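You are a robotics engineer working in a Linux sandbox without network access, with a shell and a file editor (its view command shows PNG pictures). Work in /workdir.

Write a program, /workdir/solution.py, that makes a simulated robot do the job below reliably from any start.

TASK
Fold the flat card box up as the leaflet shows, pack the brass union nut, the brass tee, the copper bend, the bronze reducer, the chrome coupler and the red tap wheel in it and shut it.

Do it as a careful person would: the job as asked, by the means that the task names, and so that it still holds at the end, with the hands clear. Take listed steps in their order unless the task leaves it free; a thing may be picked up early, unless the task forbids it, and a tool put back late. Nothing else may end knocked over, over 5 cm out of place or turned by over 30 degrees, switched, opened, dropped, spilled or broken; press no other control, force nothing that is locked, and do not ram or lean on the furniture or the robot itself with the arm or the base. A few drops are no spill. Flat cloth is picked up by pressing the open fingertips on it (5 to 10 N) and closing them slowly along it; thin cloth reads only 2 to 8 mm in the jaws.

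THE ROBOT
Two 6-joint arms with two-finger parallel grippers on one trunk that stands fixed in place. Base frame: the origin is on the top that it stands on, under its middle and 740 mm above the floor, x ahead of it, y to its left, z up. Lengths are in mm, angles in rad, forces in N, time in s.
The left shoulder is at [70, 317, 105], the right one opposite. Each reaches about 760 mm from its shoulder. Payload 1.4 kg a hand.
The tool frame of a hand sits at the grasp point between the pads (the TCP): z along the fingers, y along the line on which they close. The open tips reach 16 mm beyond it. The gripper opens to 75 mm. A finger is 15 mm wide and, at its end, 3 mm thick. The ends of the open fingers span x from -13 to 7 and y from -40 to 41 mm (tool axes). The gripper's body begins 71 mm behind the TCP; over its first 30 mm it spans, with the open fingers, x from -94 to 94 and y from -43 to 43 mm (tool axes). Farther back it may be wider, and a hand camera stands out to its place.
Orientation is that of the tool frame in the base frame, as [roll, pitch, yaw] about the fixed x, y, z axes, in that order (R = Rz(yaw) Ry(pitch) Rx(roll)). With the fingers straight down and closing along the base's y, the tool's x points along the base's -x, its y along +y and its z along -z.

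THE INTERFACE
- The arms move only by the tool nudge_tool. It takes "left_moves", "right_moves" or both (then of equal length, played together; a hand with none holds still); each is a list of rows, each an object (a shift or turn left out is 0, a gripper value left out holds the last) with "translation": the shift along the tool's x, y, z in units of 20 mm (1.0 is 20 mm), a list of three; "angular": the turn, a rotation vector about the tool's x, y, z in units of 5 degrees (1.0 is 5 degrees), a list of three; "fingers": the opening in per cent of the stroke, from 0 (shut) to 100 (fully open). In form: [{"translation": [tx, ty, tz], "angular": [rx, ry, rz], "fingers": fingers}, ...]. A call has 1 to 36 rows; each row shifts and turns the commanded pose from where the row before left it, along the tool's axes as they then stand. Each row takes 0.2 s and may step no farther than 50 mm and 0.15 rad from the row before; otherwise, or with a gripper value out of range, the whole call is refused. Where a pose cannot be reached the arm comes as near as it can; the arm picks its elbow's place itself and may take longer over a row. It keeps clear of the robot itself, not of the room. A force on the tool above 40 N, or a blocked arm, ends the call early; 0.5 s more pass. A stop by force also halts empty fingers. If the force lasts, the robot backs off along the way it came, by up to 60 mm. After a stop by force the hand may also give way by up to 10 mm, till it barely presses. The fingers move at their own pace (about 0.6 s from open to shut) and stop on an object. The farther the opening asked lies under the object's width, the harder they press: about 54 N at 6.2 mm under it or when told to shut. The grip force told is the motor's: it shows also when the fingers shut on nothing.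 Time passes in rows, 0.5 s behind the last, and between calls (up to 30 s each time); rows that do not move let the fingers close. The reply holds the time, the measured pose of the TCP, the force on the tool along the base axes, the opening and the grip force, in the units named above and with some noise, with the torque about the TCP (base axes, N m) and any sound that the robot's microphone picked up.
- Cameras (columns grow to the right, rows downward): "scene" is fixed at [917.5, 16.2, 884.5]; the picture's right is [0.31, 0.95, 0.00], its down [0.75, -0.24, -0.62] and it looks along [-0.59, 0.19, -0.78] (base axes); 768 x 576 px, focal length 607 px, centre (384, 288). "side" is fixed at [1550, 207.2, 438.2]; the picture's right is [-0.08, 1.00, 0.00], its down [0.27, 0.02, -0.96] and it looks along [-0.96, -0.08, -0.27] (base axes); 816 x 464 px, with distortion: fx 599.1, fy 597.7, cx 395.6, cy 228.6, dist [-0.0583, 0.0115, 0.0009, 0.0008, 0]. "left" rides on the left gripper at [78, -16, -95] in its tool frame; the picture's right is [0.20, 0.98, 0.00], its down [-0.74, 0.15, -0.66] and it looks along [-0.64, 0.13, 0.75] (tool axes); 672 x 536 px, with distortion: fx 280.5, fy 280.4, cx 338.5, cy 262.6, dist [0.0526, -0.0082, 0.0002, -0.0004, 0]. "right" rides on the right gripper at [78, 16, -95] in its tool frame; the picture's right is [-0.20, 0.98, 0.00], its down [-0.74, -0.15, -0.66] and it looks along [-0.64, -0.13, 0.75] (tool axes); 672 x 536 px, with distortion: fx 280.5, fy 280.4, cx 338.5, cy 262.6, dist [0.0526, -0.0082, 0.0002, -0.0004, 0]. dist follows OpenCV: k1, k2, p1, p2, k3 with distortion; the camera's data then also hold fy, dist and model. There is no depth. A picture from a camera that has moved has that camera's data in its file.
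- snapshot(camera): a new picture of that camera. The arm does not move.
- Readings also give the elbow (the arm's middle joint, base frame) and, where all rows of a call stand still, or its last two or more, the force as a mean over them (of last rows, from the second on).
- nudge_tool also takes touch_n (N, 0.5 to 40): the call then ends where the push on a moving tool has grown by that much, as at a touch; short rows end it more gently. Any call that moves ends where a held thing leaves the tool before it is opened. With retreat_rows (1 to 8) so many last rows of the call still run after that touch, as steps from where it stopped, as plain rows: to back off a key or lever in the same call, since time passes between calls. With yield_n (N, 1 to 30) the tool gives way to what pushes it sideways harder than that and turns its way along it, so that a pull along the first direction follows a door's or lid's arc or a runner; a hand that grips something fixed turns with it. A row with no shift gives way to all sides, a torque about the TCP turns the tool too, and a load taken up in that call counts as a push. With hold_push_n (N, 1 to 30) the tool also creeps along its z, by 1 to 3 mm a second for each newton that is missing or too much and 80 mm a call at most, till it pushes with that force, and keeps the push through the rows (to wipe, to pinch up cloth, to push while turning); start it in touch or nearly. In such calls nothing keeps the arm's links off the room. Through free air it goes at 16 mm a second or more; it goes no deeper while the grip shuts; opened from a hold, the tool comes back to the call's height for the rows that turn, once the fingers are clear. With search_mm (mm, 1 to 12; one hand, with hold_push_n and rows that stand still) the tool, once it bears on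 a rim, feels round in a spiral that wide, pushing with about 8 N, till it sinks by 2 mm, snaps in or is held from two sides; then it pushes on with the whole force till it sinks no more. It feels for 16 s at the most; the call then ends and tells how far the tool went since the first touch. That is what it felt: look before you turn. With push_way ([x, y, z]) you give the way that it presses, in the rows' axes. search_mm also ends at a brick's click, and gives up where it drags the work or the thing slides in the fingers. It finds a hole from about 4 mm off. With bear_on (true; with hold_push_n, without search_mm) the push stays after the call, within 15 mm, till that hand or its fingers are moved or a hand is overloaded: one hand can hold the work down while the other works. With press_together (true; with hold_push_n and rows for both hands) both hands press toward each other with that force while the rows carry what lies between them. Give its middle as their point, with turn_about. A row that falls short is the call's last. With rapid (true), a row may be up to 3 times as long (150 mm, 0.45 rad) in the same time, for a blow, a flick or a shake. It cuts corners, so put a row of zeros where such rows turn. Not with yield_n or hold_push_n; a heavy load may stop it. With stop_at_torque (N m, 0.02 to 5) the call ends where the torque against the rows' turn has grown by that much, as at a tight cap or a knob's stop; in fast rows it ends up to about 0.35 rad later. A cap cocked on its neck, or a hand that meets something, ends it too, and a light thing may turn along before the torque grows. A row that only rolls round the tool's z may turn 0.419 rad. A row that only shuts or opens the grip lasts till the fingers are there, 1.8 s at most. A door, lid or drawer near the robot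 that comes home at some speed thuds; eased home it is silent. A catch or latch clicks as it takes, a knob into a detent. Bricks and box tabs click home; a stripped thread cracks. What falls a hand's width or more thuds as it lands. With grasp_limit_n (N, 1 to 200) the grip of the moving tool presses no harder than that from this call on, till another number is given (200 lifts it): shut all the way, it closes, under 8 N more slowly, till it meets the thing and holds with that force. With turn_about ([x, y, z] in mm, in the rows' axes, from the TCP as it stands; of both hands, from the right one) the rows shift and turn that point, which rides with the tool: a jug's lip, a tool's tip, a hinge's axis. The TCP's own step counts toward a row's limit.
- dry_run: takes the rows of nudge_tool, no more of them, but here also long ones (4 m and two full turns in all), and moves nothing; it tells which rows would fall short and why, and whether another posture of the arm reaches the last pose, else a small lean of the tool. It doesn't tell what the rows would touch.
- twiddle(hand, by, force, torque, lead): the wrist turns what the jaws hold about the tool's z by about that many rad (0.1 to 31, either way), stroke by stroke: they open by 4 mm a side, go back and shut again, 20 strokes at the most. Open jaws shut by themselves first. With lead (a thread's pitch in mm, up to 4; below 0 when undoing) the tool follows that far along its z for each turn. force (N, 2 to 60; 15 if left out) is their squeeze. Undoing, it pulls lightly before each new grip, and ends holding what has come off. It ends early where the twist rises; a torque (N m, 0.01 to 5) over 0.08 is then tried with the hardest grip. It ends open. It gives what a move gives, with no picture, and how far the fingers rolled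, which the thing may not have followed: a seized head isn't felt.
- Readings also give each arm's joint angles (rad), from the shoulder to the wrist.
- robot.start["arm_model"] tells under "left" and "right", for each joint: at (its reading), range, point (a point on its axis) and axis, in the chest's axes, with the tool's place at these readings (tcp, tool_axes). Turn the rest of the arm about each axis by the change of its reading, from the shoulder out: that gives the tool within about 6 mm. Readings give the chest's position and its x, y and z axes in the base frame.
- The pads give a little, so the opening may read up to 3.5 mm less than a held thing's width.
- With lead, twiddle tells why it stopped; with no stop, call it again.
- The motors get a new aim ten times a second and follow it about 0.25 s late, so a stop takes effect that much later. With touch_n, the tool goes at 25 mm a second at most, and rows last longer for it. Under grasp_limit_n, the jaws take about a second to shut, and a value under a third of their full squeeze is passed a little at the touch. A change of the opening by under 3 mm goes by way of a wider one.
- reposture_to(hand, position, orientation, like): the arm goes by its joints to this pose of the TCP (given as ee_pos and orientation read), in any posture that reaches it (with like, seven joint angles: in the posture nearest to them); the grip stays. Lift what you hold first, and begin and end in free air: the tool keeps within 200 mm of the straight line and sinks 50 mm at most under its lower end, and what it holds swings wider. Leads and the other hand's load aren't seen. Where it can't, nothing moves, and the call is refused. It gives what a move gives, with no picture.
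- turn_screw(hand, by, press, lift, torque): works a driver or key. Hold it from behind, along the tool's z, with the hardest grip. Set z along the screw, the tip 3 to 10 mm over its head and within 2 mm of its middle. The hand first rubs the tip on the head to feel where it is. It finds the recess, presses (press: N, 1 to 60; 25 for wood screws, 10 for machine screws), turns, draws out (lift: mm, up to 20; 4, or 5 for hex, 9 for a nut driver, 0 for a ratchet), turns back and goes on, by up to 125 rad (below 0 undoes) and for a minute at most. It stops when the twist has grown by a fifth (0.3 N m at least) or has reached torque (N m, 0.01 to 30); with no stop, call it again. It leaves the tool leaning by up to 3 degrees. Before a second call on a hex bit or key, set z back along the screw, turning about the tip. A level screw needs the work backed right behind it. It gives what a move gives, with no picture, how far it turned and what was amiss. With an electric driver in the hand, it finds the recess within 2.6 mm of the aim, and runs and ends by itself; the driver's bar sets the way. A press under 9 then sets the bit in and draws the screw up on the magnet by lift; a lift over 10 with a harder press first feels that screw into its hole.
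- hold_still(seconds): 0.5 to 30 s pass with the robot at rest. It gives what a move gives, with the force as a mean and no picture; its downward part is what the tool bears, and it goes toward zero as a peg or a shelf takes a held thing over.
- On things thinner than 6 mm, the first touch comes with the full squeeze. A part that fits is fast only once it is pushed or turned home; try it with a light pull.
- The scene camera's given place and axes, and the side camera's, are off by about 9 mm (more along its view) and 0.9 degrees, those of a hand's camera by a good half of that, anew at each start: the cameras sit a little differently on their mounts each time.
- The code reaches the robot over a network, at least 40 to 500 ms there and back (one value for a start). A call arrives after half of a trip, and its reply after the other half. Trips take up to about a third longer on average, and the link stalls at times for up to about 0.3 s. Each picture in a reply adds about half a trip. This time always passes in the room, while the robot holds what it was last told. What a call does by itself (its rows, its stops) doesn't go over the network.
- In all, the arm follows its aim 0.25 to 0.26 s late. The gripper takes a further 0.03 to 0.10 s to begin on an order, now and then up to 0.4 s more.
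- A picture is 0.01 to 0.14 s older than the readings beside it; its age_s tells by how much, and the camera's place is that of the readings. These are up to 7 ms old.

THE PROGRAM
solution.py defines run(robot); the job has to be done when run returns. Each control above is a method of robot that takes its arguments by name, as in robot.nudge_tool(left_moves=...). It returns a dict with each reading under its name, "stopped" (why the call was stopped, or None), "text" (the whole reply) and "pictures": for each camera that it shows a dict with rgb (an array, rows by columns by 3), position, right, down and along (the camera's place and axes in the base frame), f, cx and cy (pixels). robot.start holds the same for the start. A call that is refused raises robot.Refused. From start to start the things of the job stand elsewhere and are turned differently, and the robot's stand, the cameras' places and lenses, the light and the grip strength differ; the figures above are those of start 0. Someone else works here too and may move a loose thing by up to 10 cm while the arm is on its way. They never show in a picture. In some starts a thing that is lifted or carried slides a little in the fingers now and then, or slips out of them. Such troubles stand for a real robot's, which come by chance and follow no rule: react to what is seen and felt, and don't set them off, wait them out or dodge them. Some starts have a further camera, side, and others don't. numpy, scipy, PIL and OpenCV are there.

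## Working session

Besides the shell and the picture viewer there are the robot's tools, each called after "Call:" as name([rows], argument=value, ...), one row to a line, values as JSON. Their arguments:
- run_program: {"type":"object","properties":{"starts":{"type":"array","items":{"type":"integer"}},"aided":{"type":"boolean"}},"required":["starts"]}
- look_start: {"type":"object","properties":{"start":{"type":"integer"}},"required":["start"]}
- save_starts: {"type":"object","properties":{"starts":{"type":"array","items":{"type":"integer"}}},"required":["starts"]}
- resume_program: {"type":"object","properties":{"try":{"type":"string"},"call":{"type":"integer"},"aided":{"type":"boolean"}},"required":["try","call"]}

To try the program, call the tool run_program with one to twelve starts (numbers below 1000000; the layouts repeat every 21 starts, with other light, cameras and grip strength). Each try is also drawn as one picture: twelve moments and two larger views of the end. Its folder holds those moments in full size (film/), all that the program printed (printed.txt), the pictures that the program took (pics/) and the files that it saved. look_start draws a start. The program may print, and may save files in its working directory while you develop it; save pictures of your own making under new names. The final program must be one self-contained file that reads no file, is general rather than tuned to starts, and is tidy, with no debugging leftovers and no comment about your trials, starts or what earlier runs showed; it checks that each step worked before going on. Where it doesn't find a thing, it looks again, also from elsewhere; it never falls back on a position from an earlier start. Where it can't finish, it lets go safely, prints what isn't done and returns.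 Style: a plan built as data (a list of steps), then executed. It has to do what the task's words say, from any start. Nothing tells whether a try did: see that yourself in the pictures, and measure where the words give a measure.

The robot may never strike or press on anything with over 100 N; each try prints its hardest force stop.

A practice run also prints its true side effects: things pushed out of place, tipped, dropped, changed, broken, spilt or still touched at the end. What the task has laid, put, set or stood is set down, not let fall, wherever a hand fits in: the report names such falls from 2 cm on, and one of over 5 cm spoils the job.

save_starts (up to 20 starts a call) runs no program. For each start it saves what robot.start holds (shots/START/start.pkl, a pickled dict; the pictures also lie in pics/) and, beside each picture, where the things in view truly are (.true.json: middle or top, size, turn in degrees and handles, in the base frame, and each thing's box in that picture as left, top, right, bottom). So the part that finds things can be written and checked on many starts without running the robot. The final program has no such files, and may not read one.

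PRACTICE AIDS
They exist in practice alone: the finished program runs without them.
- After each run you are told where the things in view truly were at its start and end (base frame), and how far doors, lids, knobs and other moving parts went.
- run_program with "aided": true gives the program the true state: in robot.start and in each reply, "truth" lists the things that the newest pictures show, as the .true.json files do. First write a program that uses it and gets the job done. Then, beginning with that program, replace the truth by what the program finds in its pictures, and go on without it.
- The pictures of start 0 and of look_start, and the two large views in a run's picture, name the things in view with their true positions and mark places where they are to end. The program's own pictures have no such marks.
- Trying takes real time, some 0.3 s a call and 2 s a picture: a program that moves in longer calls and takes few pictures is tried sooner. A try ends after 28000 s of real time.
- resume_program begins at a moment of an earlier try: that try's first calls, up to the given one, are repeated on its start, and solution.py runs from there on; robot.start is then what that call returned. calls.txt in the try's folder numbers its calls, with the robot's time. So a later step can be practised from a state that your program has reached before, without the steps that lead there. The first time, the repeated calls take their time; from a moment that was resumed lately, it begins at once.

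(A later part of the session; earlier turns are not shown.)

```bash
cd /workdir; cat src/l_shut.py src/k_pack.py src/h_walls.py
```

```text
# ---------------------------------------------------------------- shutting the box

ON_LID, ON_FLAP = leaning(0, -90, 36), leaning(0, 90, 12)
BY_FRONT_WALL = pose([0, -73, 41], leaning(0, 90, 45))
LID_STATES = {                  # the angles of back wall, lid and flap
    "open": (25, 6, 55), "fallen back": (46, 12, 55), "upright": (75, 42, 50), "over": (90, 54, 55),
    "sprung back": (80, 62, 35), "ajar": (89, 75, 42), "flap outside": (90, 83, 38),
    "tucked": (90, 83, 96), "shut": (89, 92, 88),
}


def swung(angle):
    """The lid's pose when it and the back wall have together come round by that angle; 180 is shut."""
    return panel_poses({"back wall": min(angle, 90), "lid": max(angle - 90, 0)})["lid"]


def hooking(angle):
    """The left fingers lie under the lid's far edge."""
    R = leaning(0, -90, np.interp(angle, [0, 25], [52, 45]))
    tip = apply(swung(angle), [0, 243, 0]) + np.interp(angle, [0, 25], [0, 20]) * R[:, 2] + [0, 3, 0]
    return pose(tip, R), np.array([0, -0.5, 0.3])


def pushing(angle, forward=0, moment=None, lift=0):
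    """The left fingers press on the lid, in the end near its crease, where they also keep the box from sliding."""
    T, across, lever = swung(angle), -ON_LID[:, 1], np.interp(angle, [100, 140], [98, 68])
    contact = apply(T, [0, 114 + lever, 0]) if angle > 55 else apply(T, [0, 243, 0]) + 20 * ON_LID[:, 2] - 5 * across
    push = (moment or np.interp(angle, [25, 90, 100, 140], [50, 200, 275, 200])) / lever * T[:3, 2] - [0, forward, 0]
    push[2] -= np.interp(angle, [55, 70, 110, 130], [0, 1.2, 1.2, 0])
    return pose(contact + lift * UP - np.interp(angle, [140, 170], [3.5, -3.5]) * across, ON_LID), push


def tucking(y, z, force=0):
    """The shut right fingers push the flap backward."""
    return pose([0, y, z], ON_FLAP), np.array([0, force, 0])


def lid_fit(rig, views, reach, twist):
    """The box frame, the quality, the angles and the name of the lid's state that fits the views best."""
    fits = []
    for state, angles in LID_STATES.items():
        angles = {**rig.angles, **dict(zip(("back wall", "lid", "flap"), angles))}
        fits.append((*find_box(views, rig.box, angles, reach, twist, finest=0.9), angles, state))
    return max(fits, key=itemgetter(1))


def lid_shows(rig, wanted):
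    """Whether the lid shows in one of the wanted states; if it shows in none, the hands are taken out of the way."""
    for _ in range(2):
        views = [rig.view(camera) for camera in ("scene", *HANDS)]
        fit = lid_fit(rig, views, 32, 4)
        if fit[1] < 0.22:
            fit = max(fit, lid_fit(rig, views, 112, 20), key=itemgetter(1))
        if fit[1] > 0.17:
            rig.box, _, rig.angles, state = fit
            return state in wanted
        back_off(rig)
        clear_hands(rig)
    raise Lost("the lid is not to be made out")


def swing_lid(rig):
    """The left hand brings the lid over and keeps it there, while the right steadies the box."""
    if rig.angles["back wall"] > 60:
        return bear_on_lid(rig)
    place_box(rig, FOR_SHUTTING)
    let_go_of_card(rig)
    first = max(rig.angles["back wall"] - 8, 1)
    behind = shift(y=35) @ hooking(first)[0]
    rig.travel("left", shift(z=70) @ behind, 0)
    keep_track(rig, HANDS)
    rig.move(left=behind)
    rig.travel("right", shift(0, -35, 8) @ BY_FRONT_WALL, 0)
    rig.move(step=10, right=BY_FRONT_WALL)
    rig.move(step=12, left=[hooking(a) for a in (first, 8, 16, 25, 35) if a >= first] + [pushing(45), pushing(55)])
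    rig.move(step=12, left=[pushing(a) for a in (70, 80, 90, 100, 110, 120, 130, 135, 142)],
             right=(BY_FRONT_WALL, np.array([0, 2, 0])))
    rig.holder = "left"
    rig.move(step=20, right=[shift(0, -42, 10) @ BY_FRONT_WALL, tucking(-112, 72)])


def bear_on_lid(rig):
    """Put the left fingers on a lid that already leans over the box, and the right ones before its flap."""
    if rig.holder != "left":
        now = min(rig.angles["back wall"] + rig.angles["lid"], 160)
        rig.travel("right", tucking(-120, 72)[0], 0)
        rig.travel("left", pushing(now)[0] @ shift(z=-50), 0)
        rig.move(step=10, left=[pushing(angle) for angle in (now, (now + 142) / 2, 142) if angle >= now])
        rig.holder = "left"


def tuck_flap(rig):
    """The right hand bends the flap till it drops in behind the front wall; the left holds against it."""
    bear_on_lid(rig)
    rig.move(step=8, left=pushing(144), right=tucking(-112, 72))
    for angle in (150, 156):
        sag = np.clip((rig.aim("left") - rig.at("left"))[2, 3], -5, 8)
        rig.move(step=5, left=pushing(angle, lift=sag))
    rig.move(step=4, left=[pushing(156, pull, lift=sag) for pull in (0, 0.5, 1.5, 2)],
             right=[tucking(-89, 72), tucking(-77, 63, 2.5), tucking(-65, 59, 4), tucking(-58, 58, 5)])
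    rig.move(step=3, left=[pushing(164, 2, lift=sag), pushing(171, 2, 300, sag)], right=tucking(-58, 57, 5))
    rig.move(step=10, left=pushing(171, 0.5, 300, sag), right=tucking(-112, 72))


def press_lid(rig):
    if rig.angles["flap"] < 80:
        tuck_flap(rig)
    bear_on_lid(rig)
    rig.move(step=3, left=pushing(180, 1, 750))
    rig.wait(4)
    rig.lift_off("left", 90)
    rig.holder = None
# ---------------------------------------------------------------- packing

SLOTS = [(-52, 33), (0, 33), (52, 33), (-52, -13), (0, -13), (52, -13), (-26, -25), (26, -25)]
OVER_THE_BOX = [pose([0, 25, 95], upright(-90, 10)), pose([20, -35, 100], upright(-90, 5))]
BESIDE_THE_BOX = pose([155, 5, 66], upright(-60, 20))
LEAST_BEND = 0.8            # a straighter elbow is slow to settle
SEARCH_SPOTS = [(280, 150), (130, 110), (420, 170), (280, 60), (200, 260)]      # in the table frame


def note_fittings(rig, view, frame, half):
    """Note where the fittings lie that a view shows about a frame; a known place is only refined."""
    eye, poses = apply(inv(rig.box), view.pose[:3, 3]), panel_poses(rig.angles)

    def free(points):
        return (apply(inv(rig.table), points)[:, 1] > 5) & ~behind_card(apply(inv(rig.box), points), eye, poses)

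    for name, (place, _) in find_fittings(view, frame, half, free).items():
        if norm((rig.fittings.get(name, place) - place)[:2, 3]) < 30:
            rig.fittings[name] = place


def in_the_box(rig, name):
    return name in rig.fittings and (abs((inv(rig.box) @ rig.fittings[name])[:2, 3]) < [90, 62]).all()


def look_into_box(rig, lookout):
    rig.travel("left", lookout, 62)
    view = rig.view("left")
    locate(rig, [view])
    note_fittings(rig, view, rig.box, (96, 66))


def search_for(rig, name):
    """Look for a fitting from afar, then in the box, then over the table from close by."""
    note_fittings(rig, rig.view("scene"), rig.table @ shift(190, 185), (350, 185))
    if name not in rig.fittings:
        look_into_box(rig, OVER_THE_BOX[0])
    for spot in SEARCH_SPOTS:
        if name in rig.fittings:
            return
        frame = rig.table @ shift(*spot)
        target = (inv(rig.box) @ frame)[:3, 3]
        rig.travel("left", looking_at(target, upright(bearing_from(rig, "left", target) + 15, 15), 110), 62)
        note_fittings(rig, rig.view("left"), frame, (150, 150))
    if name not in rig.fittings:
        raise Failed(f"the {name} is not to be seen")


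def hovering(tip, share=1.0):
    return shift(z=30 * share) @ tip @ shift(z=-45 * share)


def grasp_for(rig, name):
    """The best grasp of a fitting that the left hand reaches: its direction, the pose and the width."""
    arm, place = rig.arms["left"], inv(rig.box) @ rig.fittings[name]
    others = [[*T[:2, 3], MID_HEIGHT, 19] for other, T in rig.fittings.items() if other != name]
    reach, present = bearing_from(rig, "left", place[:3, 3]), bearing(rig.aim("left")[:3, 1]) - 90
    grasps = []
    for way, width, x, y in FITTINGS[name].grasps:
        heading = reach + wrap(yaw_of(place) + way + 90 - reach, 180)
        for pitch in range(15, 60, 5):
            tip = pose(apply(place, [x, y, MID_HEIGHT]), upright(heading, pitch)) @ shift(4, 0, 6)
            tip[2, 3] = 7.5
            joints, misses = zip(*(arm.solve(rig.box @ T) for T in (tip, hovering(tip))))
            if max(misses) < 1.5 and min(q[2] for q in joints) > LEAST_BEND:
                room = gap(arm.balls(joints[0], width + 16), np.array(others)) if others else 9
                cost = pitch + 0.2 * abs(heading - reach - 15) + 0.1 * abs(wrap(heading - present)) + 0.3 * width
                cost += 4 * max(-room, 0) + 0.05 * rig.crowding("left", joints[:1], width + 16)
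                grasps.append((cost + 30 * rig.missed.count((name, way)), way, tip, width))
                break
    if not grasps:
        raise Failed(f"the {name} is out of reach")
    return min(grasps, key=itemgetter(0))[1:]


def pick_up(rig, name):
    """Hover over a fitting till it shows where it is expected, then take it; False if it lies in the box."""
    for _ in range(6):
        if name not in rig.fittings:
            search_for(rig, name)
        if in_the_box(rig, name):
            return False
        way, expected, width = grasp_for(rig, name)
        rig.travel("left", hovering(expected), width + 16)
        note_fittings(rig, rig.view("left"), rig.fittings.pop(name), (135, 135))
        if name not in rig.fittings:
            rig.missed.append((name, way))
            continue
        way, tip, width = grasp_for(rig, name)
        if strides(tip, expected, 15, 0.3) < 1:
            break
    else:
        raise Failed(f"the {name} does not stay in one place")
    rig.move(step=14, grip={"left": width + 16}, left=[hovering(tip, 0.4), tip])
    rig.grip("left", 0)
    del rig.fittings[name]
    if abs(rig.width("left") - width + 1) > 7:
        rig.missed.append((name, way))
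        raise Failed(f"the {name} is not between the jaws")
    rig.carrying = rig.box @ tip
    rig.move(step=15, left=shift(z=40) @ tip)
    return True


def pack(rig, name):
    if rig.holder:
        let_go_of_card(rig)
        park(rig, "right", 32)
    if rig.carrying is None and not pick_up(rig, name):
        return
    width = rig.width("left")
    taken = np.array([(inv(rig.box) @ T)[:2, 3] for T in rig.fittings.values()] + [(999, 999)])
    slot = pose([*max(SLOTS, key=lambda slot: min(norm(taken - slot, axis=1).min(), 36)), 5.5], upright(-90, 17))
    rig.move(step=35, angle=0.12, left=BESIDE_THE_BOX)
    keep_track(rig, ["left", "scene"])
    rig.move(step=35, angle=0.12, left=shift(z=61) @ slot)
    keep_track(rig, ["left"])
    if rig.width("left") < width / 2:
        raise Failed(f"the {name} has slipped out of the jaws")
    rig.move(step=14, left=[shift(z=55) @ slot, shift(z=14) @ slot, (slot, -UP)])
    rig.carrying = None
    rig.grip("left", rig.width("left") + 9)
    rig.move(step=20, left=shift(z=62) @ slot)
    rig.fittings[name] = rig.box @ slot


def packed(rig, names):
    """Whether these fittings show in the box."""
    if rig.carrying is not None:
        return False
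    rig.fittings = {name: place for name, place in rig.fittings.items() if name not in names}
    for lookout in OVER_THE_BOX:
        look_into_box(rig, lookout)
        if all(in_the_box(rig, name) for name in names):
            return True
    return False


def pack_the_rest(rig):
    for name in FITTINGS:
        if not in_the_box(rig, name):
            pack(rig, name)
# ---------------------------------------------------------------- folding the walls

SIGN = {"left": -1, "right": 1}
FRONT_HINGE = np.array([0, -69.2, CARD / 2])


def rays(way, angle):
    """For a panel that lay flat toward way and is raised by angle: the way out along it, and its inner normal."""
    return cos(angle) * compass(way) + sin(angle) * UP, cos(angle) * UP - sin(angle) * compass(way)


def let_go_of_card(rig):
    if rig.pinching:
        rig.move(grip={"right": 32}, right=pose([*rig.at("right")[:2, 3], PINCH[2, 3]], PINCH[:3, :3]))
    if rig.holder:
        rig.lift_off(rig.holder, 70)
    rig.holder, rig.pinching = None, False


def hold_down(rig, hand, place, R, force):
    """Press shut fingers on the card at the table's edge, so that the other hand can work on it."""
    spot = pose([*place, CARD], R)
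    if rig.holder == hand:
        way = [rig.aim(hand), shift(z=12) @ rig.aim(hand), shift(z=12) @ spot]
    else:
        if rig.holder:
            other = rig.holder
            let_go_of_card(rig)
            rig.travel(other, LOOKOUTS[OTHER[other] + " flank"][1], 0)
        rig.travel(hand, shift(z=65) @ spot, 0)
        if not locate(rig, [rig.view(h) for h in HANDS]) or not at_edge(rig, 2.5):
            bring_to_edge(rig)
            rig.travel(hand, shift(z=65) @ spot, 0)
        way = [shift(z=3) @ spot]
    rig.move(**{hand: way + [(spot, -force * UP)]})
    rig.holder = hand


def raise_side(rig, side):
    """Get a finger under the overhanging end of a side and fold it well past upright, since it springs back."""
    s, hand, way, opening = SIGN[side], OTHER[side], 90 - 90 * SIGN[side], 38

    def stage(angle):
        slant = np.clip(angle, 45, 85)
        (out, normal), (shaft, across) = rays(way, angle), rays(way, slant)
        tip = np.array([s * 96.5, np.interp(angle, [20, 90], [-58, -45]), CARD / 2])
        tip += 45 * out - 22 * shaft if angle <= 45 else np.interp(angle, [45, 90, 135], [23, 27, 32]) * out
        tip -= np.interp(angle, [90, 135], [1.5, 3]) * normal
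        push = normal * np.interp(angle, [0, 5, 10, 20, 45, 80, 95, 135], [0, 2, 3.5, 4, 4, 5, 6.5, 7.5])
        push -= out * np.interp(angle, [0, 5, 10, 20, 30, 45, 90, 135], [0, 3, 5, 4, 2.5, 0, 0, -3])
        R = leaning(-90, way + 180, 90 - slant) @ turn("y", -22 if s > 0 else -5)
        return pose(tip + across * opening / 2, R), push

    hold_down(rig, side, (-15 * s, 10), leaning(-80, 0, 33) if s > 0 else leaning(-90, -140, 33), 24)
    first = max(rig.angles.get(side + " side", 0) - 15, 0)
    start = stage(first)[0]
    entry = start @ shift(z=-45) if first else shift(x=30 * s) @ start
    rig.travel(hand, shift(20 * s, -5, 55) @ entry, opening)
    rig.move(step=15, **{hand: [entry, start]})
    rig.move(step=7, **{hand: [start] + [stage(a) for a in (3, 5, 8, *range(10, 46, 5)) if a > first]})
    rig.follow(hand, [stage(a) for a in (45, 65, 85, 105, 120, 132, 141, 141) if a > first], 10, 4)
    rig.wait(1.5)
    rig.move(step=12, **{hand: [stage(a)[0] for a in (115, 95, 80)] + [stage(80)[0] @ shift(z=-45)]})


def fold_ear(rig, side, end):
    """Sweep an ear of a raised side inward with shut fingers; end is -1 at the front and 1 at the back."""
    s, hand = SIGN[side], OTHER[side]

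    def stage(angle, height=None):
        R, radius, stand_off, low = leaning(90 * end, 0, np.interp(angle, [30, 90], [27, 8])), 35, 7, 16
        force = np.interp(angle, [-20, 0, 20, 90, 150, 170], [0, 2, 1.5, 1, 1.5, 2.5])
        if s > 0:
            pitch = np.interp(angle, [90, 160], [38, 15]) if end > 0 else 20
            R = leaning(-90, 180, np.interp(angle, [40, 110], [30, 0])) @ turn("y", -pitch)
            radius = 37 if end > 0 else np.interp(angle, [40, 110], [44, 38])
            stand_off = np.interp(angle, [40, 90, 130], [7, 10 if end > 0 else 13, 8.5])
            low = 16 if end > 0 else np.interp(angle, [40, 90], [16, 22])
        out, normal = np.array([[-sin(angle), cos(angle), 0], [-cos(angle), -sin(angle), 0]]) * [s, end, 1]
        hinge = np.array([s * np.interp(angle, [0, 90, 150], [96, 99, 102]), 65.8 * end, height or low])
        return pose(hinge + radius * out - stand_off * normal, R), force * normal

    if rig.holder != side or rig.aim(side)[1, 3] > 12 or abs(rig.aim(side)[0, 3] + 15) < 8:
        hold_down(rig, side, *(((-45, 0), leaning(-80, 0, 30)) if s > 0 else ((10, 10), leaning(-90, -140, 30))), 19)
    first = max(rig.angles.get(f"{side} {'back' if end > 0 else 'front'} ear", 0) - 40, -40)
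    rig.travel(hand, stage(first, 75)[0], 0)
    rig.move(step=25, **{hand: stage(first)[0]})
    last = 160 + 20 * end
    rig.follow(hand, [stage(a) for a in (*range(-20, last + 1, 20), last) if a > first], 10, 3)
    rig.wait(1)
    back = [stage(135), stage(110), stage(100, 70)] if end > 0 else [stage(105), stage(95, 70)]
    rig.move(step=15, **{hand: [T for T, _ in back]})


def straighten_side(rig, side):
    """Push a side back up that has leant outward while its ears were folded."""
    s, hand = SIGN[side], OTHER[side]
    R = leaning(-90, 180, 6) @ turn("y", -20) if s > 0 else leaning(-90, 0, 8)
    rig.travel(hand, pose([135 * s, 0, 70], R), 0)
    rig.move(step=20, **{hand: [pose([x * s, 0, z], R) for x, z in ((135, 25), (105, 25), (135, 70))]})


def raise_front(rig):
    """Get shut fingers under the overhanging front panels and swing them up about the floor's crease."""
    def stage(angle):
        (out, normal), (shaft, across) = rays(-90, angle), rays(-90, np.interp(angle, [40, 90], [40, 80]))
        tip = FRONT_HINGE + [-10, 0, 0] + (93 * out - 22 * shaft if angle <= 40 else 71 * out) - 1.5 * normal - 4 * across
        push = normal * np.interp(angle, [0, 5, 15, 25, 90], [0, 2, 3.5, 2.5, 3.5])
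        push -= out * np.interp(angle, [0, 5, 15, 30, 40], [0, 2, 3, 1, 0])
        return pose(tip, pointing([np.interp(angle, [40, 90], [0.55, 0.15]), 0, 0] - shaft, across)), push

    rig.travel("right", pose([-170, -120, 110], leaning(-60, 30, 20)), 0)
    hold_down(rig, "left", (5, 22), leaning(-150, -90, 38), 24)
    start = stage(0)[0]
    rig.travel("right", shift(0, -45, 40) @ start, 0)
    rig.move(step=18, right=[shift(y=-40) @ start, start])
    rig.move(step=9, right=[stage(a) for a in (3, 5, 8, *range(10, 40, 5), *range(40, 91, 10))])
    rig.wait(1)
    rig.move(step=20, right=[stage(70)[0], shift(0, -45, 10) @ stage(45)[0]])


def hold_back_wall(rig):
    if rig.holder != "left" or rig.aim("left")[1, 3] < 80:
        hold_down(rig, "left", (0, 95), leaning(-125, -90, 35), 20)


def crease_wall_top(rig):
    """Slip the jaws over the raised panels down to the wall's top crease, and roll them to break it."""
    def stage(wall, slant, force=0, back=None):
        (out, normal), (shaft, across) = rays(-90, wall), rays(-90, slant)
        tip = FRONT_HINGE + [-30, 0, 0] + 43 * out + (1.5 * normal - 3 * across if back is None else back * shaft)
        return pose(tip, leaning(0, 90, 90 - slant) @ turn("y", -np.interp(slant, [45, 100], [25, 0]))), -force * normal

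    hold_back_wall(rig)
    wall = rig.angles["front wall"]
    slant = wall + rig.angles.get("wall top", 0)
    rig.travel("right", shift(z=-12) @ stage(wall, slant, back=80)[0], 50)
    rig.move(step=15, right=[stage(wall, slant, back=70), stage(wall, slant, back=0)])
    rig.grip("right", 6)
    for stages in ([(45, 65, 4), (35, 85, 6)], [(28, 110, 6), (26, 130, 6)]):
        rig.move(step=6, angle=0.06, right=[stage(*s) for s in stages])
        rig.wait(1.5)
    rig.move(step=10, right=[stage(35, 115, 2), stage(45, 105)])
    rig.move(step=15, grip={"right": 42}, right=stage(45, 105, back=60))


def astride_front(opening, height, force=0, lean=0):
    """The outer finger lies against the upright front wall with its tip at that height, the other is inside."""
    R = leaning(0, 90, lean)
    return pose([-10, -70.7, height] + R[:, 1] * opening / 2, R), np.array([0, 1.0, -force])


def roll_inner_wall(rig):
    """Bring the front wall upright and the inner wall over the ears, so that the jaws end astride them."""
    R = leaning(0, 90, 15)

    def stage(slant, wall, force):
        out, normal = rays(-90, slant)
        tip = FRONT_HINGE + [-10, 0, 0] + 45.1 * rays(-90, wall)[0] + 41.7 * out - 1.5 * normal
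        return pose(tip - R[:, 1] * 25, R), force * normal

    if rig.angles.get("inner wall", 0) < 15:
        way = [stage(*s) for s in ((95, 42, 0), (115, 58, 1.4), (138, 70, 2.2), (156, 78, 3), (170, 84, 5))]
    else:
        way = [(about(FRONT_HINGE, turn("x", tilt)) @ astride_front(44, 40, 0, 30 - tilt / 2)[0], NO_PUSH)
               for tilt in (50, 35, 20, 0)]
    rig.travel("right", shift(0, -25, 50) @ way[0][0], 44)
    rig.move(right=shift(y=-25) @ way[0][0])
    rig.move(step=6, right=way + [astride_front(44, 35, 9, 12)])


def fold_inner_wall(rig):
    """Press the inner wall down over the ears with one finger and pinch it to the front wall."""
    hold_back_wall(rig)
    roll_inner_wall(rig)
    for force in (17, 20, 23, 26, 26):
        # The wall drags the ears inward, where they prop it up; they spring back when it is eased.
        rig.move(step=5, grip={"right": 48}, right=astride_front(48, 42, 0, 27))
        rig.move(grip={"right": 41}, right=astride_front(41, 42, 0, 27))
        rig.move(step=6, right=astride_front(41, 35, 9, 15))
        rig.move(step=3, grip={"right": 8}, squeeze=14, right=astride_front(36, 31, force, 15))
        rig.wait(1.5)
        if rig.at("right")[2, 3] < 25:
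            rig.angles["inner wall"] = 30
            rig.move(step=5, right=astride_front(26, 8, 10, 15))
            if rig.width("right") < 31:
                break
    else:
        raise Failed("the inner wall does not give way")
    for _ in range(3):
        opening = rig.width("right") + 6
        rig.move(angle=0.08, grip={"right": opening}, squeeze=FULL_SQUEEZE, right=astride_front(opening - 2, 6, 5))
        rig.move(step=4, grip={"right": 8}, right=astride_front(16, 5, 8, 5))
        rig.wait(1)
        if rig.width("right") < 13:
            break


def inner_wall_down(rig):
    _, y, z = rig.at("right")[:3, 3]
    if z > 18 or y < -72 or not 7 < rig.width("right") < 13:
        return False
    rig.angles.update({"front wall": 89, "wall top": 80, "inner wall": 98, "left side": 88, "right side": 88,
                       "left front ear": 90, "right front ear": 90})
    return True


def seat_tabs(rig):
    """Drag the pinched inner wall down till its tabs catch in the slots, then press them home from above."""
    hold_back_wall(rig)
    if rig.at("right")[2, 3] > 30:
        rig.travel("right", astride_front(26, 68)[0], 38)
        rig.move(step=15, right=astride_front(26, 6)[0])
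        rig.move(step=4, grip={"right": 8}, right=astride_front(12, 5, 4))
    rig.grip("right", 18)
    rig.move(step=10, right=astride_front(11, 22))
    rig.grip("right", 8)
    rig.move(right=astride_front(10, 17, 26))
    rig.wait(1.5)
    rig.move(right=astride_front(10, 14, 4))
    rig.grip("right", 30)
    rig.move(step=20, right=astride_front(26, 68)[0])
    on_top = pose([-10, -61.5, 48], upright(-90, 5))
    rig.move(angle=0.14, right=shift(z=20) @ on_top)
    rig.move(step=6, right=[shift(z=3) @ on_top, (on_top, -20 * UP)])
    rig.wait(0.5)
    rig.move(right=[on_top, shift(z=20) @ on_top])


def tabs_clicked(rig):
    return rig.sounds.count("click") >= 2


def front_locked(rig):
    return creases_stand(rig, ["left corner", "left flank", "scene"], {"front wall": (80, 89, 100)}) and tabs_clicked(rig)
```

```bash
cd /workdir; cat src/e_rig.py src/f_blank.py src/g_look.py; cat dev.py; cat full.py
```

```text
# ---------------------------------------------------------------- moving

NO_PUSH = np.zeros(3)
FULL_SQUEEZE = 200
FARTHEST_BACK = -0.6        # a shoulder that leans back more swings the elbow out behind the robot
TRUNK = np.array([(0, 0, 15, 55), (0, 0, 45, 55), (0, 0, 90, 42)] + [(-0.4 * t, 0, 90 + t, 28) for t in range(30, 400, 30)])


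def gap(balls, others):
    return (cdist(balls[:, :3], others[:, :3]) - balls[:, 3:] - others[:, 3]).min()


class Rig:
    """The two arms and what is known of the box. Poses and pushes are given in the box frame."""

    def __init__(self, robot):
        self.robot, self.reply, self.sounds = robot, robot.start, ""
        self.arms = {hand: Arm(hand, robot.start) for hand in HANDS}
        self.scene = camera_pose(robot.start["pictures"]["scene"])
        self.box, self.table, self.angles = np.eye(4), None, {}
        self.sightings, self.placements, self.fittings, self.missed = [], [], {}, []
        self.holder, self.pinching = None, False
        self.carrying = None        # the pose in which the left hand took the fitting that it holds

    def joints(self, hand):
        return np.array(self.reply[hand + "_joint angles"])[JOINTS]

    def width(self, hand):
        return self.reply[hand + "_gripper_width"]

    def at(self, hand):
        return inv(self.box) @ self.arms[hand].tip(self.joints(hand))

    def aim(self, hand):
        return inv(self.box) @ self.arms[hand].tip(self.arms[hand].goal)

    def balls(self, hand):
        return self.arms[hand].balls(self.joints(hand), self.width(hand))

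    def call(self, tool, **arguments):
        reply = getattr(self.robot, tool)(**arguments)
        self.sounds += " ".join(re.findall(r"heard:.*", reply["text"]))
        if tool != "snapshot":
            self.reply = reply
        return reply

    def wait(self, seconds):
        self.call("hold_still", seconds=seconds)

    def view(self, camera):
        balls = np.vstack([TRUNK] + [self.balls(hand)[:-1 if hand == camera else None] for hand in HANDS])
        for _ in range(3):
            picture = self.call("snapshot", camera=camera)["pictures"][camera]
            if camera == "scene":
                return View(picture, self.scene, balls)
            arm = self.arms[camera]
            creep = inv(reading(self.reply, camera) @ TIP @ arm.mount) @ camera_pose(picture)
            view = View(picture, arm.tip(self.joints(camera)) @ arm.true_mount() @ creep, balls)
            if norm(creep[:3, 3]) < 2.5:
                break
            self.wait(0.5)
        return view

    def resync(self):
        """After a stop the commanded poses are not known; command each arm to where it is."""
        for hand, arm in self.arms.items():
            arm.told = reading(self.reply, hand)
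            with suppress(self.robot.Refused):
                self.call("reposture_to", hand=hand, position=self.reply[hand + "_ee_pos"],
                          orientation=self.reply[hand + "_orientation"], like=self.reply[hand + "_joint angles"])

    def play(self, paths, widths, squeeze=None):
        """Run lists of (joints, push) together; a width is an opening or a pair (from, to)."""
        count, done = max(map(len, paths.values()), default=0), 0
        for hand in paths:
            self.arms[hand].mind(self.joints(hand))
        while done < count:
            moves = {"grasp_limit_n": squeeze} if squeeze else {}
            for hand, path in paths.items():
                moves[hand + "_moves"] = rows = []
                for i in range(done, min(done + 36, count)):
                    rows.append(self.arms[hand].row(*path[min(i, len(path) - 1)]))
                    if hand in widths:
                        rows[-1]["fingers"] = float(np.interp(i + 1, [0, count], np.resize(widths[hand], 2))) / 0.75
            try:
                text, stop = itemgetter("text", "stopped")(self.call("nudge_tool", **moves))
            except self.robot.Refused as refusal:
                text = stop = str(refusal)
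            if not stop and "out of reach" not in text:
                done += 36
                continue
            self.resync()
            if "left the tool" not in text or self.carrying is not None:
                for hand, arm in self.arms.items():
                    arm.goal, arm.push = self.joints(hand), NO_PUSH
                raise Failed(stop or "an arm could not reach its pose")
            self.play({hand: [(arm.goal, arm.push)] * 3 for hand, arm in self.arms.items() if hand not in paths}, {})
            row = re.search(r"row (\d+)", text)
            done += (int(row[1]) if row else len(rows)) - 1
            count = max(count, done + 3)

    def move(self, step=30, angle=0.1, grip=None, squeeze=None, **ways):
        """Move hands together in straight lines, each through a list of poses or (pose, push)."""
        lines = {}
        for hand, way in ways.items():
            way = [p if isinstance(p, tuple) else (p, NO_PUSH) for p in (way if isinstance(way, list) else [way])]
            lines[hand] = [(self.box @ self.aim(hand), self.arms[hand].push)]
            lines[hand] += [(self.box @ T, self.box[:3, :3] @ push) for T, push in way]
        paths = {hand: [] for hand in ways}
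        for k in range(1, max(map(len, lines.values()))):
            legs = {hand: (line[min(k, len(line)) - 1], line[min(k, len(line) - 1)]) for hand, line in lines.items()}
            n = max(math.ceil(strides(A, B, step, angle) + norm(g - f) / 3 - 1e-6) for (A, f), (B, g) in legs.values())
            for hand, ((A, f), (B, g)) in legs.items():
                for t in np.linspace(0, 1, max(n, 1) + 1)[1:]:
                    paths[hand].append((self.arms[hand].solve(blend(A, B, t))[0], f + (g - f) * t))
        self.play(paths, grip or {}, squeeze)

    def follow(self, hand, stages, step, most):
        """Move through (pose, push) stages, and make up with so many newtons at most for what the hand lags."""
        arm, R, extra = self.arms[hand], self.box[:3, :3], np.zeros(3)
        for T, push in stages:
            self.move(step=step, **{hand: (T, push + extra)})
            lag = (T - self.at(hand))[:3, 3]
            if norm(lag) > 22:
                raise Failed(f"the {hand} hand is stuck")
            extra = extra + 0.7 * arm.force_for(arm.goal, R @ lag) @ R
            extra *= most / max(norm(extra), most)

    def grip(self, hand, width):
        self.play({hand: [(self.arms[hand].goal, self.arms[hand].push)]}, {hand: width})

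    def robot_gap(self, hand, balls):
        """The least room between an arm's balls and the trunk, the other arm or its own upper arm."""
        own = np.vstack([[*self.arms[hand].foot + 40 * UP, 45], balls[:9] + [0, 0, 0, 5]])
        return min(gap(balls, TRUNK), gap(balls, self.balls(OTHER[hand])) - 15, gap(balls[19:], own))

    def crowding(self, hand, path, width):
        """How much a path of the joints crowds the robot, the box and the table; 0 if it is clear."""
        card = np.pad(apply(self.box, card_points(self.angles)), [(0, 0), (0, 1)])
        total = 0
        for q in path:
            balls = self.arms[hand].balls(q, width)
            gaps = [self.robot_gap(hand, balls), gap(balls, card)]
            if self.table is not None:
                _, inland, height = apply(inv(self.table), balls[19:, :3]).T
                gaps.append((np.hypot(np.minimum(inland, 0), np.maximum(height, 0)) - balls[19:, 3]).min() - 10)
            gaps.append(20 + 250 * (q[1] - FARTHEST_BACK))
            total += sum(max(20 - room, 0) ** 2 for room in gaps)
        return total

    def travel(self, hand, goal, width):
        """Swing a hand by its joints to a pose, by the way that keeps clearest of everything."""
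        arm = self.arms[hand]
        start, end = arm.tip(arm.goal), self.box @ goal
        routes = [[]] + [[shift(z=up) @ start, shift(z=max(start[2, 3] + up - end[2, 3], 30)) @ end] for up in (40, 90)]
        routes += [[shift(z=up) @ start] for up in (40, 90)] + [[shift(z=up) @ end] for up in (50, 110)]
        routes += [[start @ shift(z=-50), end @ shift(z=-50)]]
        routes += [[pose([*start[:2, 3], high], start[:3, :3]), pose([*end[:2, 3], high], end[:3, :3])]
                   for high in (130, 180)]
        best = None
        for route in routes:
            path = [arm.goal]
            for T in route + [end]:
                path += arm.swing(path[-1], arm.solve(T)[0])
            crowding = self.crowding(hand, path[1:-1], max(width, self.width(hand)) if len(path) < 6 else width)
            if best is None or crowding + 15 * len(path) < best[0]:
                best = crowding + 15 * len(path), path
            if crowding < 20:
                break
        self.play({hand: [(q, NO_PUSH) for q in best[1][1:]]}, {hand: width})

    def lift_off(self, hand, height=60):
        """Ease a hand's push and take it straight up."""
        self.move(**{hand: [self.aim(hand), shift(z=height) @ self.aim(hand)]})
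# ---------------------------------------------------------------- finding and placing the blank

# Ways to look at the blank: height of the tips; heading and way of leaning, from the arm's own bearing; lean.
FIRST_LOOKS = [(140, 0, 0, 15), (110, 5, -60, 20), (50, 10, 0, 5), (110, 40, 40, 22)]
CLOSER_LOOKS = [(120, 0, 0, 15), (80, 0, 65, 30), (80, 0, -65, 30), (80, 0, 0, 35), (80, -65, 0, 12), (80, 65, 0, 12)]
AT_EDGE = planar(-55, 29, 0)
PARKING = {"left": (20, 330), "right": (-25, 330)}


def looking_at(target, R, height):
    """The pose of a hand, turned by R, in which its camera shows the target clear of the fingers."""
    eye, ray = R @ [78, 0, -111], R @ [-sin(24), 0, cos(24)]
    return pose(target - eye - ray * (target[2] - height - eye[2]) / ray[2], R)


def bearing_from(rig, hand, point):
    """The compass direction, in the box frame, in which an arm reaches for that point."""
    return bearing(point - apply(inv(rig.box), rig.arms[hand].foot))


def park(rig, hand, width=75):
    way, radius = PARKING[hand]
    place = rig.arms[hand].foot + radius * compass(way) + 170 * UP
    rig.travel(hand, inv(rig.box) @ pose(place, upright(way, 15)), width)


def search_from_afar(rig):
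    """Find the box in the scene camera's picture: anywhere at first, later around its last place."""
    view = rig.view("scene")
    between = shift(*(rig.arms["left"].foot + rig.arms["right"].foot) / 2 + [180, 60, 0])
    centre, turns = (between, range(0, 360, 30)) if rig.table is None else (rig.box, (-30, 0, 30))
    frame, quality = search_box(view, centre, rig.angles, turns)
    if quality < 0.15:
        raise Failed("the box is not to be seen")
    rig.box = frame
    return view


def take_sightings(rig, looks):
    """Look at the flat blank with both hands, and correct the arms' models and the box frame by it."""
    seen, target = [], np.array([0, 10, 0])
    for hand in HANDS:
        way = bearing_from(rig, hand, target)
        for height, heading, toward, lean in looks:
            goal = looking_at(target, leaning(way + heading, way + toward, lean), height)
            if rig.crowding(hand, [rig.arms[hand].solve(rig.box @ goal)[0]], 75) > 100:
                continue
            rig.travel(hand, goal, 75)
            rig.wait(0.5)
            view = rig.view(hand)
            seen.append(Sighting(hand, rig.joints(hand), view, find_camera(view, rig.box), len(rig.placements)))
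        park(rig, hand)
    if any(sum(s.hand == hand and s.camera is not None for s in seen) < 2 for hand in HANDS):
        raise Failed("the hands' cameras do not show the blank")
    errors, frames, misses = fit_arms(rig.arms, rig.sightings + seen, rig.placements + [rig.box])
    if max(misses) > 3.5:
        raise Failed("the looks at the blank disagree")
    for hand in HANDS:
        rig.arms[hand].errors = errors[hand]
    rig.sightings, rig.placements, rig.box = rig.sightings + seen, frames, frames[-1]
    sights = []
    for s in rig.sightings:
        if s.camera is not None:
            s.view.pose = frames[s.placement] @ s.camera
            sights.append((s.view, frames[s.placement]))
    rig.table = find_table(sights, rig.arms)


def find_blank(rig):
    for hand in HANDS:
        start = rig.aim(hand)
        rig.move(**{hand: shift(z=max(185 - start[2, 3], 0)) @ start})
    search_from_afar(rig)
    for hand in HANDS:
        park(rig, hand)
    view = search_from_afar(rig)
    camera = find_camera(view, rig.box)
    take_sightings(rig, FIRST_LOOKS)
    if camera is not None:
        rig.scene = rig.box @ camera


def slide(rig, goal):
    """Press two shut hands on the card and draw it toward a frame, as far as the table bears them."""
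    move = inv(rig.box) @ goal

    def spot(hand, place, share=0):
        point = apply(blend(np.eye(4), move, share), [*place, CARD])
        return pose(point, upright(bearing_from(rig, hand, point), 4))

    def borne(hand, place):
        """The largest share of the move that leaves a hand over the table; the card lags behind the hands."""
        return max((share for share in np.arange(0.05, 1.3, 0.05)
                    if (inv(rig.table) @ rig.box @ spot(hand, place, share))[1, 3] > 15), default=0)

    def merit(place):
        arm = rig.arms["right"]
        room = rig.robot_gap("right", arm.balls(arm.solve(rig.box @ spot("right", place))[0], 0))
        return min(room, 14) + 10 * borne("right", place)

    flat = not rig.angles
    places = {"left": (118, 50) if flat else (70, 200)}
    rig.travel("left", shift(z=35) @ spot("left", places["left"]), 0)
    places["right"] = max([(-118, 50), (-118, 15), (-118, -20), (-115, -55)], key=merit) if flat else (-30, 10)
    rig.travel("right", shift(z=35) @ spot("right", places["right"]), 0)
    share = min(borne(*item) for item in places.items())
    starts, ends = ({hand: spot(hand, places[hand], t) for hand in HANDS} for t in (0, share))
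    press = -4 * UP
    pulls = {hand: press + 1.8 * unit((ends[hand] - starts[hand])[:3, 3]) for hand in HANDS}
    rig.move(step=15, **{h: [shift(z=3) @ starts[h], (starts[h], press)] for h in HANDS})
    rig.move(step=12, **{h: [(starts[h], pulls[h]), (ends[h], pulls[h])] for h in HANDS})
    rig.move(step=15, **{h: [ends[h], shift(z=85) @ ends[h]] for h in HANDS})
    rig.box = rig.box @ blend(np.eye(4), move, 0.7 * share)


def at_edge(rig, slack=1.0):
    miss = inv(rig.table @ AT_EDGE) @ rig.box
    return abs(miss[0, 3]) < 12 * slack and abs(miss[1, 3]) < 5 * slack and abs(yaw_of(miss)) < 2.5 * slack


def bring_to_edge(rig):
    """Slide the blank till its front hangs over the table's edge, where fingers get under it."""
    for _ in range(7):
        if at_edge(rig):
            return
        slide(rig, rig.table @ AT_EDGE)
        rig.box, quality = find_box([rig.view(hand) for hand in HANDS], rig.box, rig.angles, 56, 12)
        if quality < 0.25:
            for hand in HANDS:
                park(rig, hand)
            search_from_afar(rig)
    raise Failed("the blank does not come to the table's edge")


def measured(rig):
    """Whether the arms have been measured against the blank where it now lies."""
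    return rig.table is not None and np.allclose(rig.placements[-1], rig.box)


def measure_arms(rig):
    for hand in HANDS:
        park(rig, hand)
    keep_track(rig, ["scene", *HANDS])
    take_sightings(rig, CLOSER_LOOKS)
# ---------------------------------------------------------------- keeping track of the box

PINCH = pose([-20, -65.8, 12], upright(0))
WALLS = ("floor", "left side", "right side", "front wall", "left back ear", "right back ear")
LOOKOUTS = {
    "left flank": ("right", pose([-150, 0, 95], upright(0, 15))),
    "left corner": ("right", pose([-160, -90, 85], upright(25, 15))),
    "right flank": ("left", pose([150, 0, 95], upright(-175, 15))),
    "right corner": ("left", pose([170, 110, 110], upright(-130, 15))),
    "by the lid": ("left", pose([190, 190, 150], upright(-165, 25))),
}


def firm_panels(angles):
    """The panels whose places are sure: those that still lie flat, and the walls once they are locked."""
    locked = angles.get("inner wall", 0) > 80
    return [name for name, T in panel_poses(angles).items() if np.allclose(T, np.eye(4)) or locked and name in WALLS]


def locate(rig, views):
    """Correct the box frame by these views; where it does not fit well, the box is searched for farther off."""
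    firm = firm_panels(rig.angles)
    frame, quality = find_box(views, rig.box, rig.angles, 6, 2, firm)
    if quality < 0.35:
        moved, better = find_box(views, rig.box, rig.angles, 40 if rig.holder else 112, 20, firm)
        if better > quality + 0.08:
            frame, quality = moved, better
    if quality > 0.15:
        rig.box = frame
    if rig.pinching:
        jaws = rig.at("right")
        rig.box = rig.box @ planar(*jaws[:2, 3], wrap(yaw_of(jaws), 180)) @ shift(-jaws[0, 3], -PINCH[1, 3])
    return quality > 0.15


def keep_track(rig, cameras):
    """Correct the box frame by these cameras where they are; if they do not show the box, search for it."""
    if not locate(rig, [rig.view(camera) for camera in cameras]):
        search_from_afar(rig)


def look_from(rig, place):
    """A view by a camera where it is, or from a lookout if there is room for the hand."""
    if place in LOOKOUTS:
        place, goal = LOOKOUTS[place]
        if rig.crowding(place, [rig.arms[place].solve(rig.box @ goal)[0]], rig.width(place)) < 100:
            rig.travel(place, goal, rig.width(place))
    return rig.view(place)


def creases_stand(rig, rounds, creases):
    """Whether each crease, given as (least, usual, most) angle, shows within its bounds.

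    Each round adds the views from one or more places, till they show that it is so.
    """
    rig.angles.update({name: usual for name, (_, usual, _) in creases.items()})
    views = []
    for places in rounds:
        views += [look_from(rig, place) for place in places.split(", ")]
        good = locate(rig, views)
        for name, (least, usual, most) in creases.items():
            angle, quality = find_angle(views, rig.box, rig.angles, name, usual)
            if quality > 0.2:
                rig.angles[name] = angle
            good &= quality > 0.2 and least <= angle <= most
        if good:
            return True
    return False
"development harness: logs views with truth, marks for resume"
import sys,pickle,time,os,traceback
sys.path.insert(0,'/workdir')
import prog
from prog import *
del run
np.set_printoptions(precision=1,suppress=True,linewidth=200)
NM={'right lid wing':'right wing','left lid wing':'left wing','lid flap':'flap'}
TAB=planar((254.6+301.3)/2**.5,(254.6-301.3)/2**.5,45)
def xy(T): return '(%.1f %.1f %.1f)'%(T[0,3],T[1,3],yaw_of(T))
def ab(n): return 'lid' if n=='lid' else ''.join(w[0] for w in n.split())
class Spy:
    def __init__(s,robot): s.robot=robot; s.start=robot.start; s.Refused=robot.Refused; s.calls=0; s.truth={}; s.known={}; s.t0=time.time()
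    def __getattr__(s,n):
        def f(**k):
            r=getattr(s.robot,n)(**k); s.calls+=1; s.last=r
            if V.get('record'): pickle.dump((n,k,r),V['record']); V['record'].flush()
            if n=='snapshot': s.truth={t['name']:t for t in r.get('truth') or []}; s.known.update(s.truth)
            short=[l for l in r['text'].split('\n') if not l.startswith(('left_','right_','chest','clock')) and 'joints allow' not in l and 'so far' not in l] if n!='snapshot' else []
            if short: print('  !!',s.calls,' / '.join(short)[:260])
            return r
        return f
LOG=[]; V=dict(verbose=True)
def truth_line(rig):
    T=rig.robot.truth; b=T.get('flat card box'); o=''
    if b: o='true '+xy(inv(TAB)@planar(*b['centre'][:2],b['yaw']))+(' tilt %d'%b['tilt'] if b.get('tilt') else '')
    return o+' '+' '.join('%s=%.0f'%(ab(NM.get(n[14:],n[14:])),t['now']) for n,t in T.items() if abs(t.get('now',0))>1.5)
_view=Rig.view
def view(rig,c):
    v=_view(rig,c); p=dict(rig.robot.last['pictures'][c]); p['rgb']=None
    LOG.append(dict(cam=c,pic=p,file=len(LOG),pose=v.pose.copy(),balls=v.balls,box=rig.box.copy(),angles=dict(rig.angles),truth=rig.robot.truth,known=dict(rig.robot.known),r={k:x for k,x in rig.reply.items() if k not in('pictures','truth')},call=rig.robot.calls,step=V.get('step')))
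    os.makedirs('views',exist_ok=True); cv2.imwrite('views/%03d.png'%(len(LOG)-1),v.rgb[:,:,::-1].astype(np.uint8))
    if V['verbose']: print('   view',len(LOG)-1,c[0],truth_line(rig)[:V.get('cut',26)])
    return v
Rig.view=view
_play=Rig.play; RES=[]
def play(rig,paths,widths,*a):
    try: _play(rig,paths,widths,*a)
    finally:
        for h in paths:
            a=rig.arms[h]; RES.append(dict(h=h,call=rig.robot.calls,step=V.get('step'),err=np.degrees(rig.joints(h)-a.goal),drag=a.drag.copy(),push=a.push@rig.box[:3,:3],q=a.goal,at=rig.at(h),aim=rig.aim(h),F=np.array(rig.reply[h+'_contact_force'])@rig.box[:3,:3],w=rig.width(h),t=rig.reply['clock']))
Rig.play=play
def wrap_print(name,fmt):
    f=getattr(prog,name)
    def g(*a,**k):
        t=time.process_time(); r=f(*a,**k)
        if sys._getframe(1).f_code.co_name not in ('search_box','<listcomp>','<genexpr>') or name!='find_box':
            if V['verbose']: print('    ',name,fmt(r,a),'%.1fs'%(time.process_time()-t))
        return r
    setattr(prog,name,g)
def tb(T): return xy(inv(V['rig'].table if V['rig'].table is not None else TAB)@T)
wrap_print('find_box',lambda r,a:tb(r[0])+' q%.2f'%r[1])
wrap_print('search_box',lambda r,a:tb(r[0])+' q%.2f'%r[1])
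wrap_print('find_angle',lambda r,a:'%s %.0f q%.2f'%(a[3],*r))
wrap_print('find_table',lambda r,a:xy(inv(TAB)@r))
wrap_print('fit_arms',lambda r,a:' '.join(map(tb,r[1]))+' misses '+str(np.array(r[2])))
MARKS={}
def mark(rig,i):
    d={k:v for k,v in rig.__dict__.items() if k not in('robot','reply','sightings')}
    MARKS[i]=pickle.dumps((d,rig.robot.calls,rig.robot.known)); save()
def save():
    pickle.dump(MARKS,open('marks.pkl','wb')); pickle.dump((LOG,RES),open('log.pkl','wb'))
def setup(robot,resume=None):
    spy=Spy(robot); rig=Rig.__new__(Rig) if resume else Rig(spy); V['rig']=rig; rig.robot,rig.reply=spy,robot.start
    if resume:
        rig.__dict__.update({k:v for k,v in Rig(type('S',(),dict(start=pickle.load(open('/workdir/shots/0/start.pkl','rb'))))).__dict__.items() if k not in('robot','reply')})
        d,spy.calls,spy.known=pickle.loads(pickle.load(open('/workdir/runs/%s/marks.pkl'%resume[0],'rb'))[resume[1]]); rig.__dict__.update(d)
        if rig.carrying is False: rig.carrying=None
    return rig
_cs=prog.creases_stand
def creases_stand(rig,places,creases):
    rig.robot.known={}; ok=_cs(rig,places,creases)
    def tr():
        K={NM.get(n[14:],n[14:]):t['now'] for n,t in rig.robot.known.items() if 'now' in t}
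        return {n:K.get(n) for n in creases}
    t=tr(); print('  CHECK',ok,' '.join('%s %.0f/%s'%(ab(n),rig.angles[n],t[n]) for n in creases))
    if not ok and V.get('lenient') and all(t[n] is not None and c[0]-3<=t[n]<=c[2] for n,c in creases.items()):
        rig.angles.update({n:c[1] if t[n] is None else t[n] for n,c in creases.items()}); return True
    return ok
prog.creases_stand=creases_stand
_ls=prog.lid_shows
def lid_shows(rig,wanted):
    rig.robot.known={}; ok=_ls(rig,wanted); K={NM.get(n[14:],n[14:]):t['now'] for n,t in rig.robot.known.items() if 'now' in t}
    print('  CHECK',ok,' '.join('%s %.0f/%s'%(ab(n),rig.angles.get(n,0),K.get(n)) for n in ('back wall','lid','flap'))); return ok
prog.lid_shows=lid_shows
exec(open('/workdir/src/y_plan.py').read(),prog.__dict__); PLAN=prog.PLAN
def steps(rig,first=0,last=99,plan=None):
    V.setdefault('lenient',True)
    try:
        for i,st in list(enumerate(plan or PLAN))[first:last]:
            V['step']=i; mark(rig,i); print('STEP',i,st.text,'call',rig.robot.calls,'t %.0f real %.0f mem %d'%(rig.reply['clock'],time.time()-rig.robot.t0,__import__('resource').getrusage(0).ru_maxrss/1000))
            if not prog.carry_out(rig,st): print('FAILED'); mark(rig,i+1); prog.let_go(rig); break
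        else: mark(rig,i+1)
        save(); print('END',i+1,'call',rig.robot.calls,'t %.0f real %.0f mem %d'%(rig.reply['clock'],time.time()-rig.robot.t0,__import__('resource').getrusage(0).ru_maxrss/1000))
    except Exception: traceback.print_exc(file=sys.stdout,limit=-3); save()
def peek(rig,tag='',cams=('right','scene')):
    K={}
    for c in cams:
        rig.robot.snapshot(camera=c); K.update({NM.get(n[14:],n[14:]):t['now'] for n,t in rig.robot.truth.items() if 'now' in t})
        if all(n in K for n in ('front wall','wall top','inner wall')): break
    b=rig.robot.known.get('flat card box'); o=''
    if all(n in K for n in ('front wall','wall top','inner wall')):
        o='tab %s'%apply(panel_poses(K)['inner wall'],[50,-165.4,1.5])[1:]
    print('  PEEK',tag,rig.robot.calls,'R',rig.at('right')[:3,3],'w%.1f g%.0f'%(rig.width('right'),rig.reply['right_grasp_force']),o,' '.join('%s=%.1f'%(ab(n),a) for n,a in K.items() if abs(a)>1.5),'box',b and xy(inv(TAB)@planar(*b['centre'][:2],b['yaw'])),b and b.get('tilt'),rig.sounds)
def ff(r,a):
    rig=V['rig']; T=rig.robot.truth; o=[]
    for n,(P,q) in r.items():
        t=T.get(n) or rig.robot.known.get(n); e=''
        if t:
            E=inv(rig.table@inv(TAB)@planar(*t['centre'][:2],t['yaw']))@P; e=' e(%.0f %.0f%s)'%(E[0,3],E[1,3],' %.0f'%yaw_of(E) if len(FITTINGS[n].grasps)<3 else '')
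        o.append('%s %.2f%s'%(n.split()[-1],q,e))
    return ', '.join(o)
wrap_print('find_fittings',ff)
wrap_print('grasp_for',lambda r,a:'%s way %d w%d head %.0f pitch %.0f at %s'%(a[1],r[0],r[2],bearing(r[1][:3,1])-90,np.degrees(np.arccos(-r[1][2,2])),r[1][:2,3]))
_play2=Rig.play
def play2(rig,paths,*a):
    _play2(rig,paths,*a)
    if V.get('peek') and paths and rig.robot.calls>=V['peek']:
        K={}; b=None
        for c in V.get('cams',('scene','right')):
            r=rig.robot.snapshot(camera=c); K.update({NM.get(n[14:],n[14:]):t['now'] for n,t in rig.robot.truth.items() if 'now' in t}); b=rig.robot.truth.get('flat card box',b)
            os.makedirs('peek',exist_ok=True); V['n']=V.get('n',0)+1; cv2.imwrite('peek/%03d.png'%V['n'],np.asarray(r['pictures'][c]['rgb'])[:,:,::-1])
        print('  PEEK',V['n'],rig.robot.calls,'L',rig.at('left')[:3,3],'R',rig.at('right')[:3,3],'w%.0f'%rig.width('right'),' '.join('%s=%.0f'%(ab(n),a) for n,a in K.items() if n in V.get('watch',('back wall','lid','flap','left wing','right wing'))),'box',b and xy(inv(TAB)@planar(*b['centre'][:2],b['yaw'])),b and b.get('tilt'))
Rig.play=play2
import sys; sys.path.insert(0,'/workdir')
from dev import *
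def run(robot):
    V['lenient']=False; V['record']=open('replies.pkl','wb'); pickle.dump(robot.start,V['record'])
    keep=sys.stdout; sys.stdout=open('dev.txt','w',buffering=1)
    try: steps(setup(robot))
    finally: sys.stdout=keep
    print(open('dev.txt').read().strip().split('\n')[-1])
```

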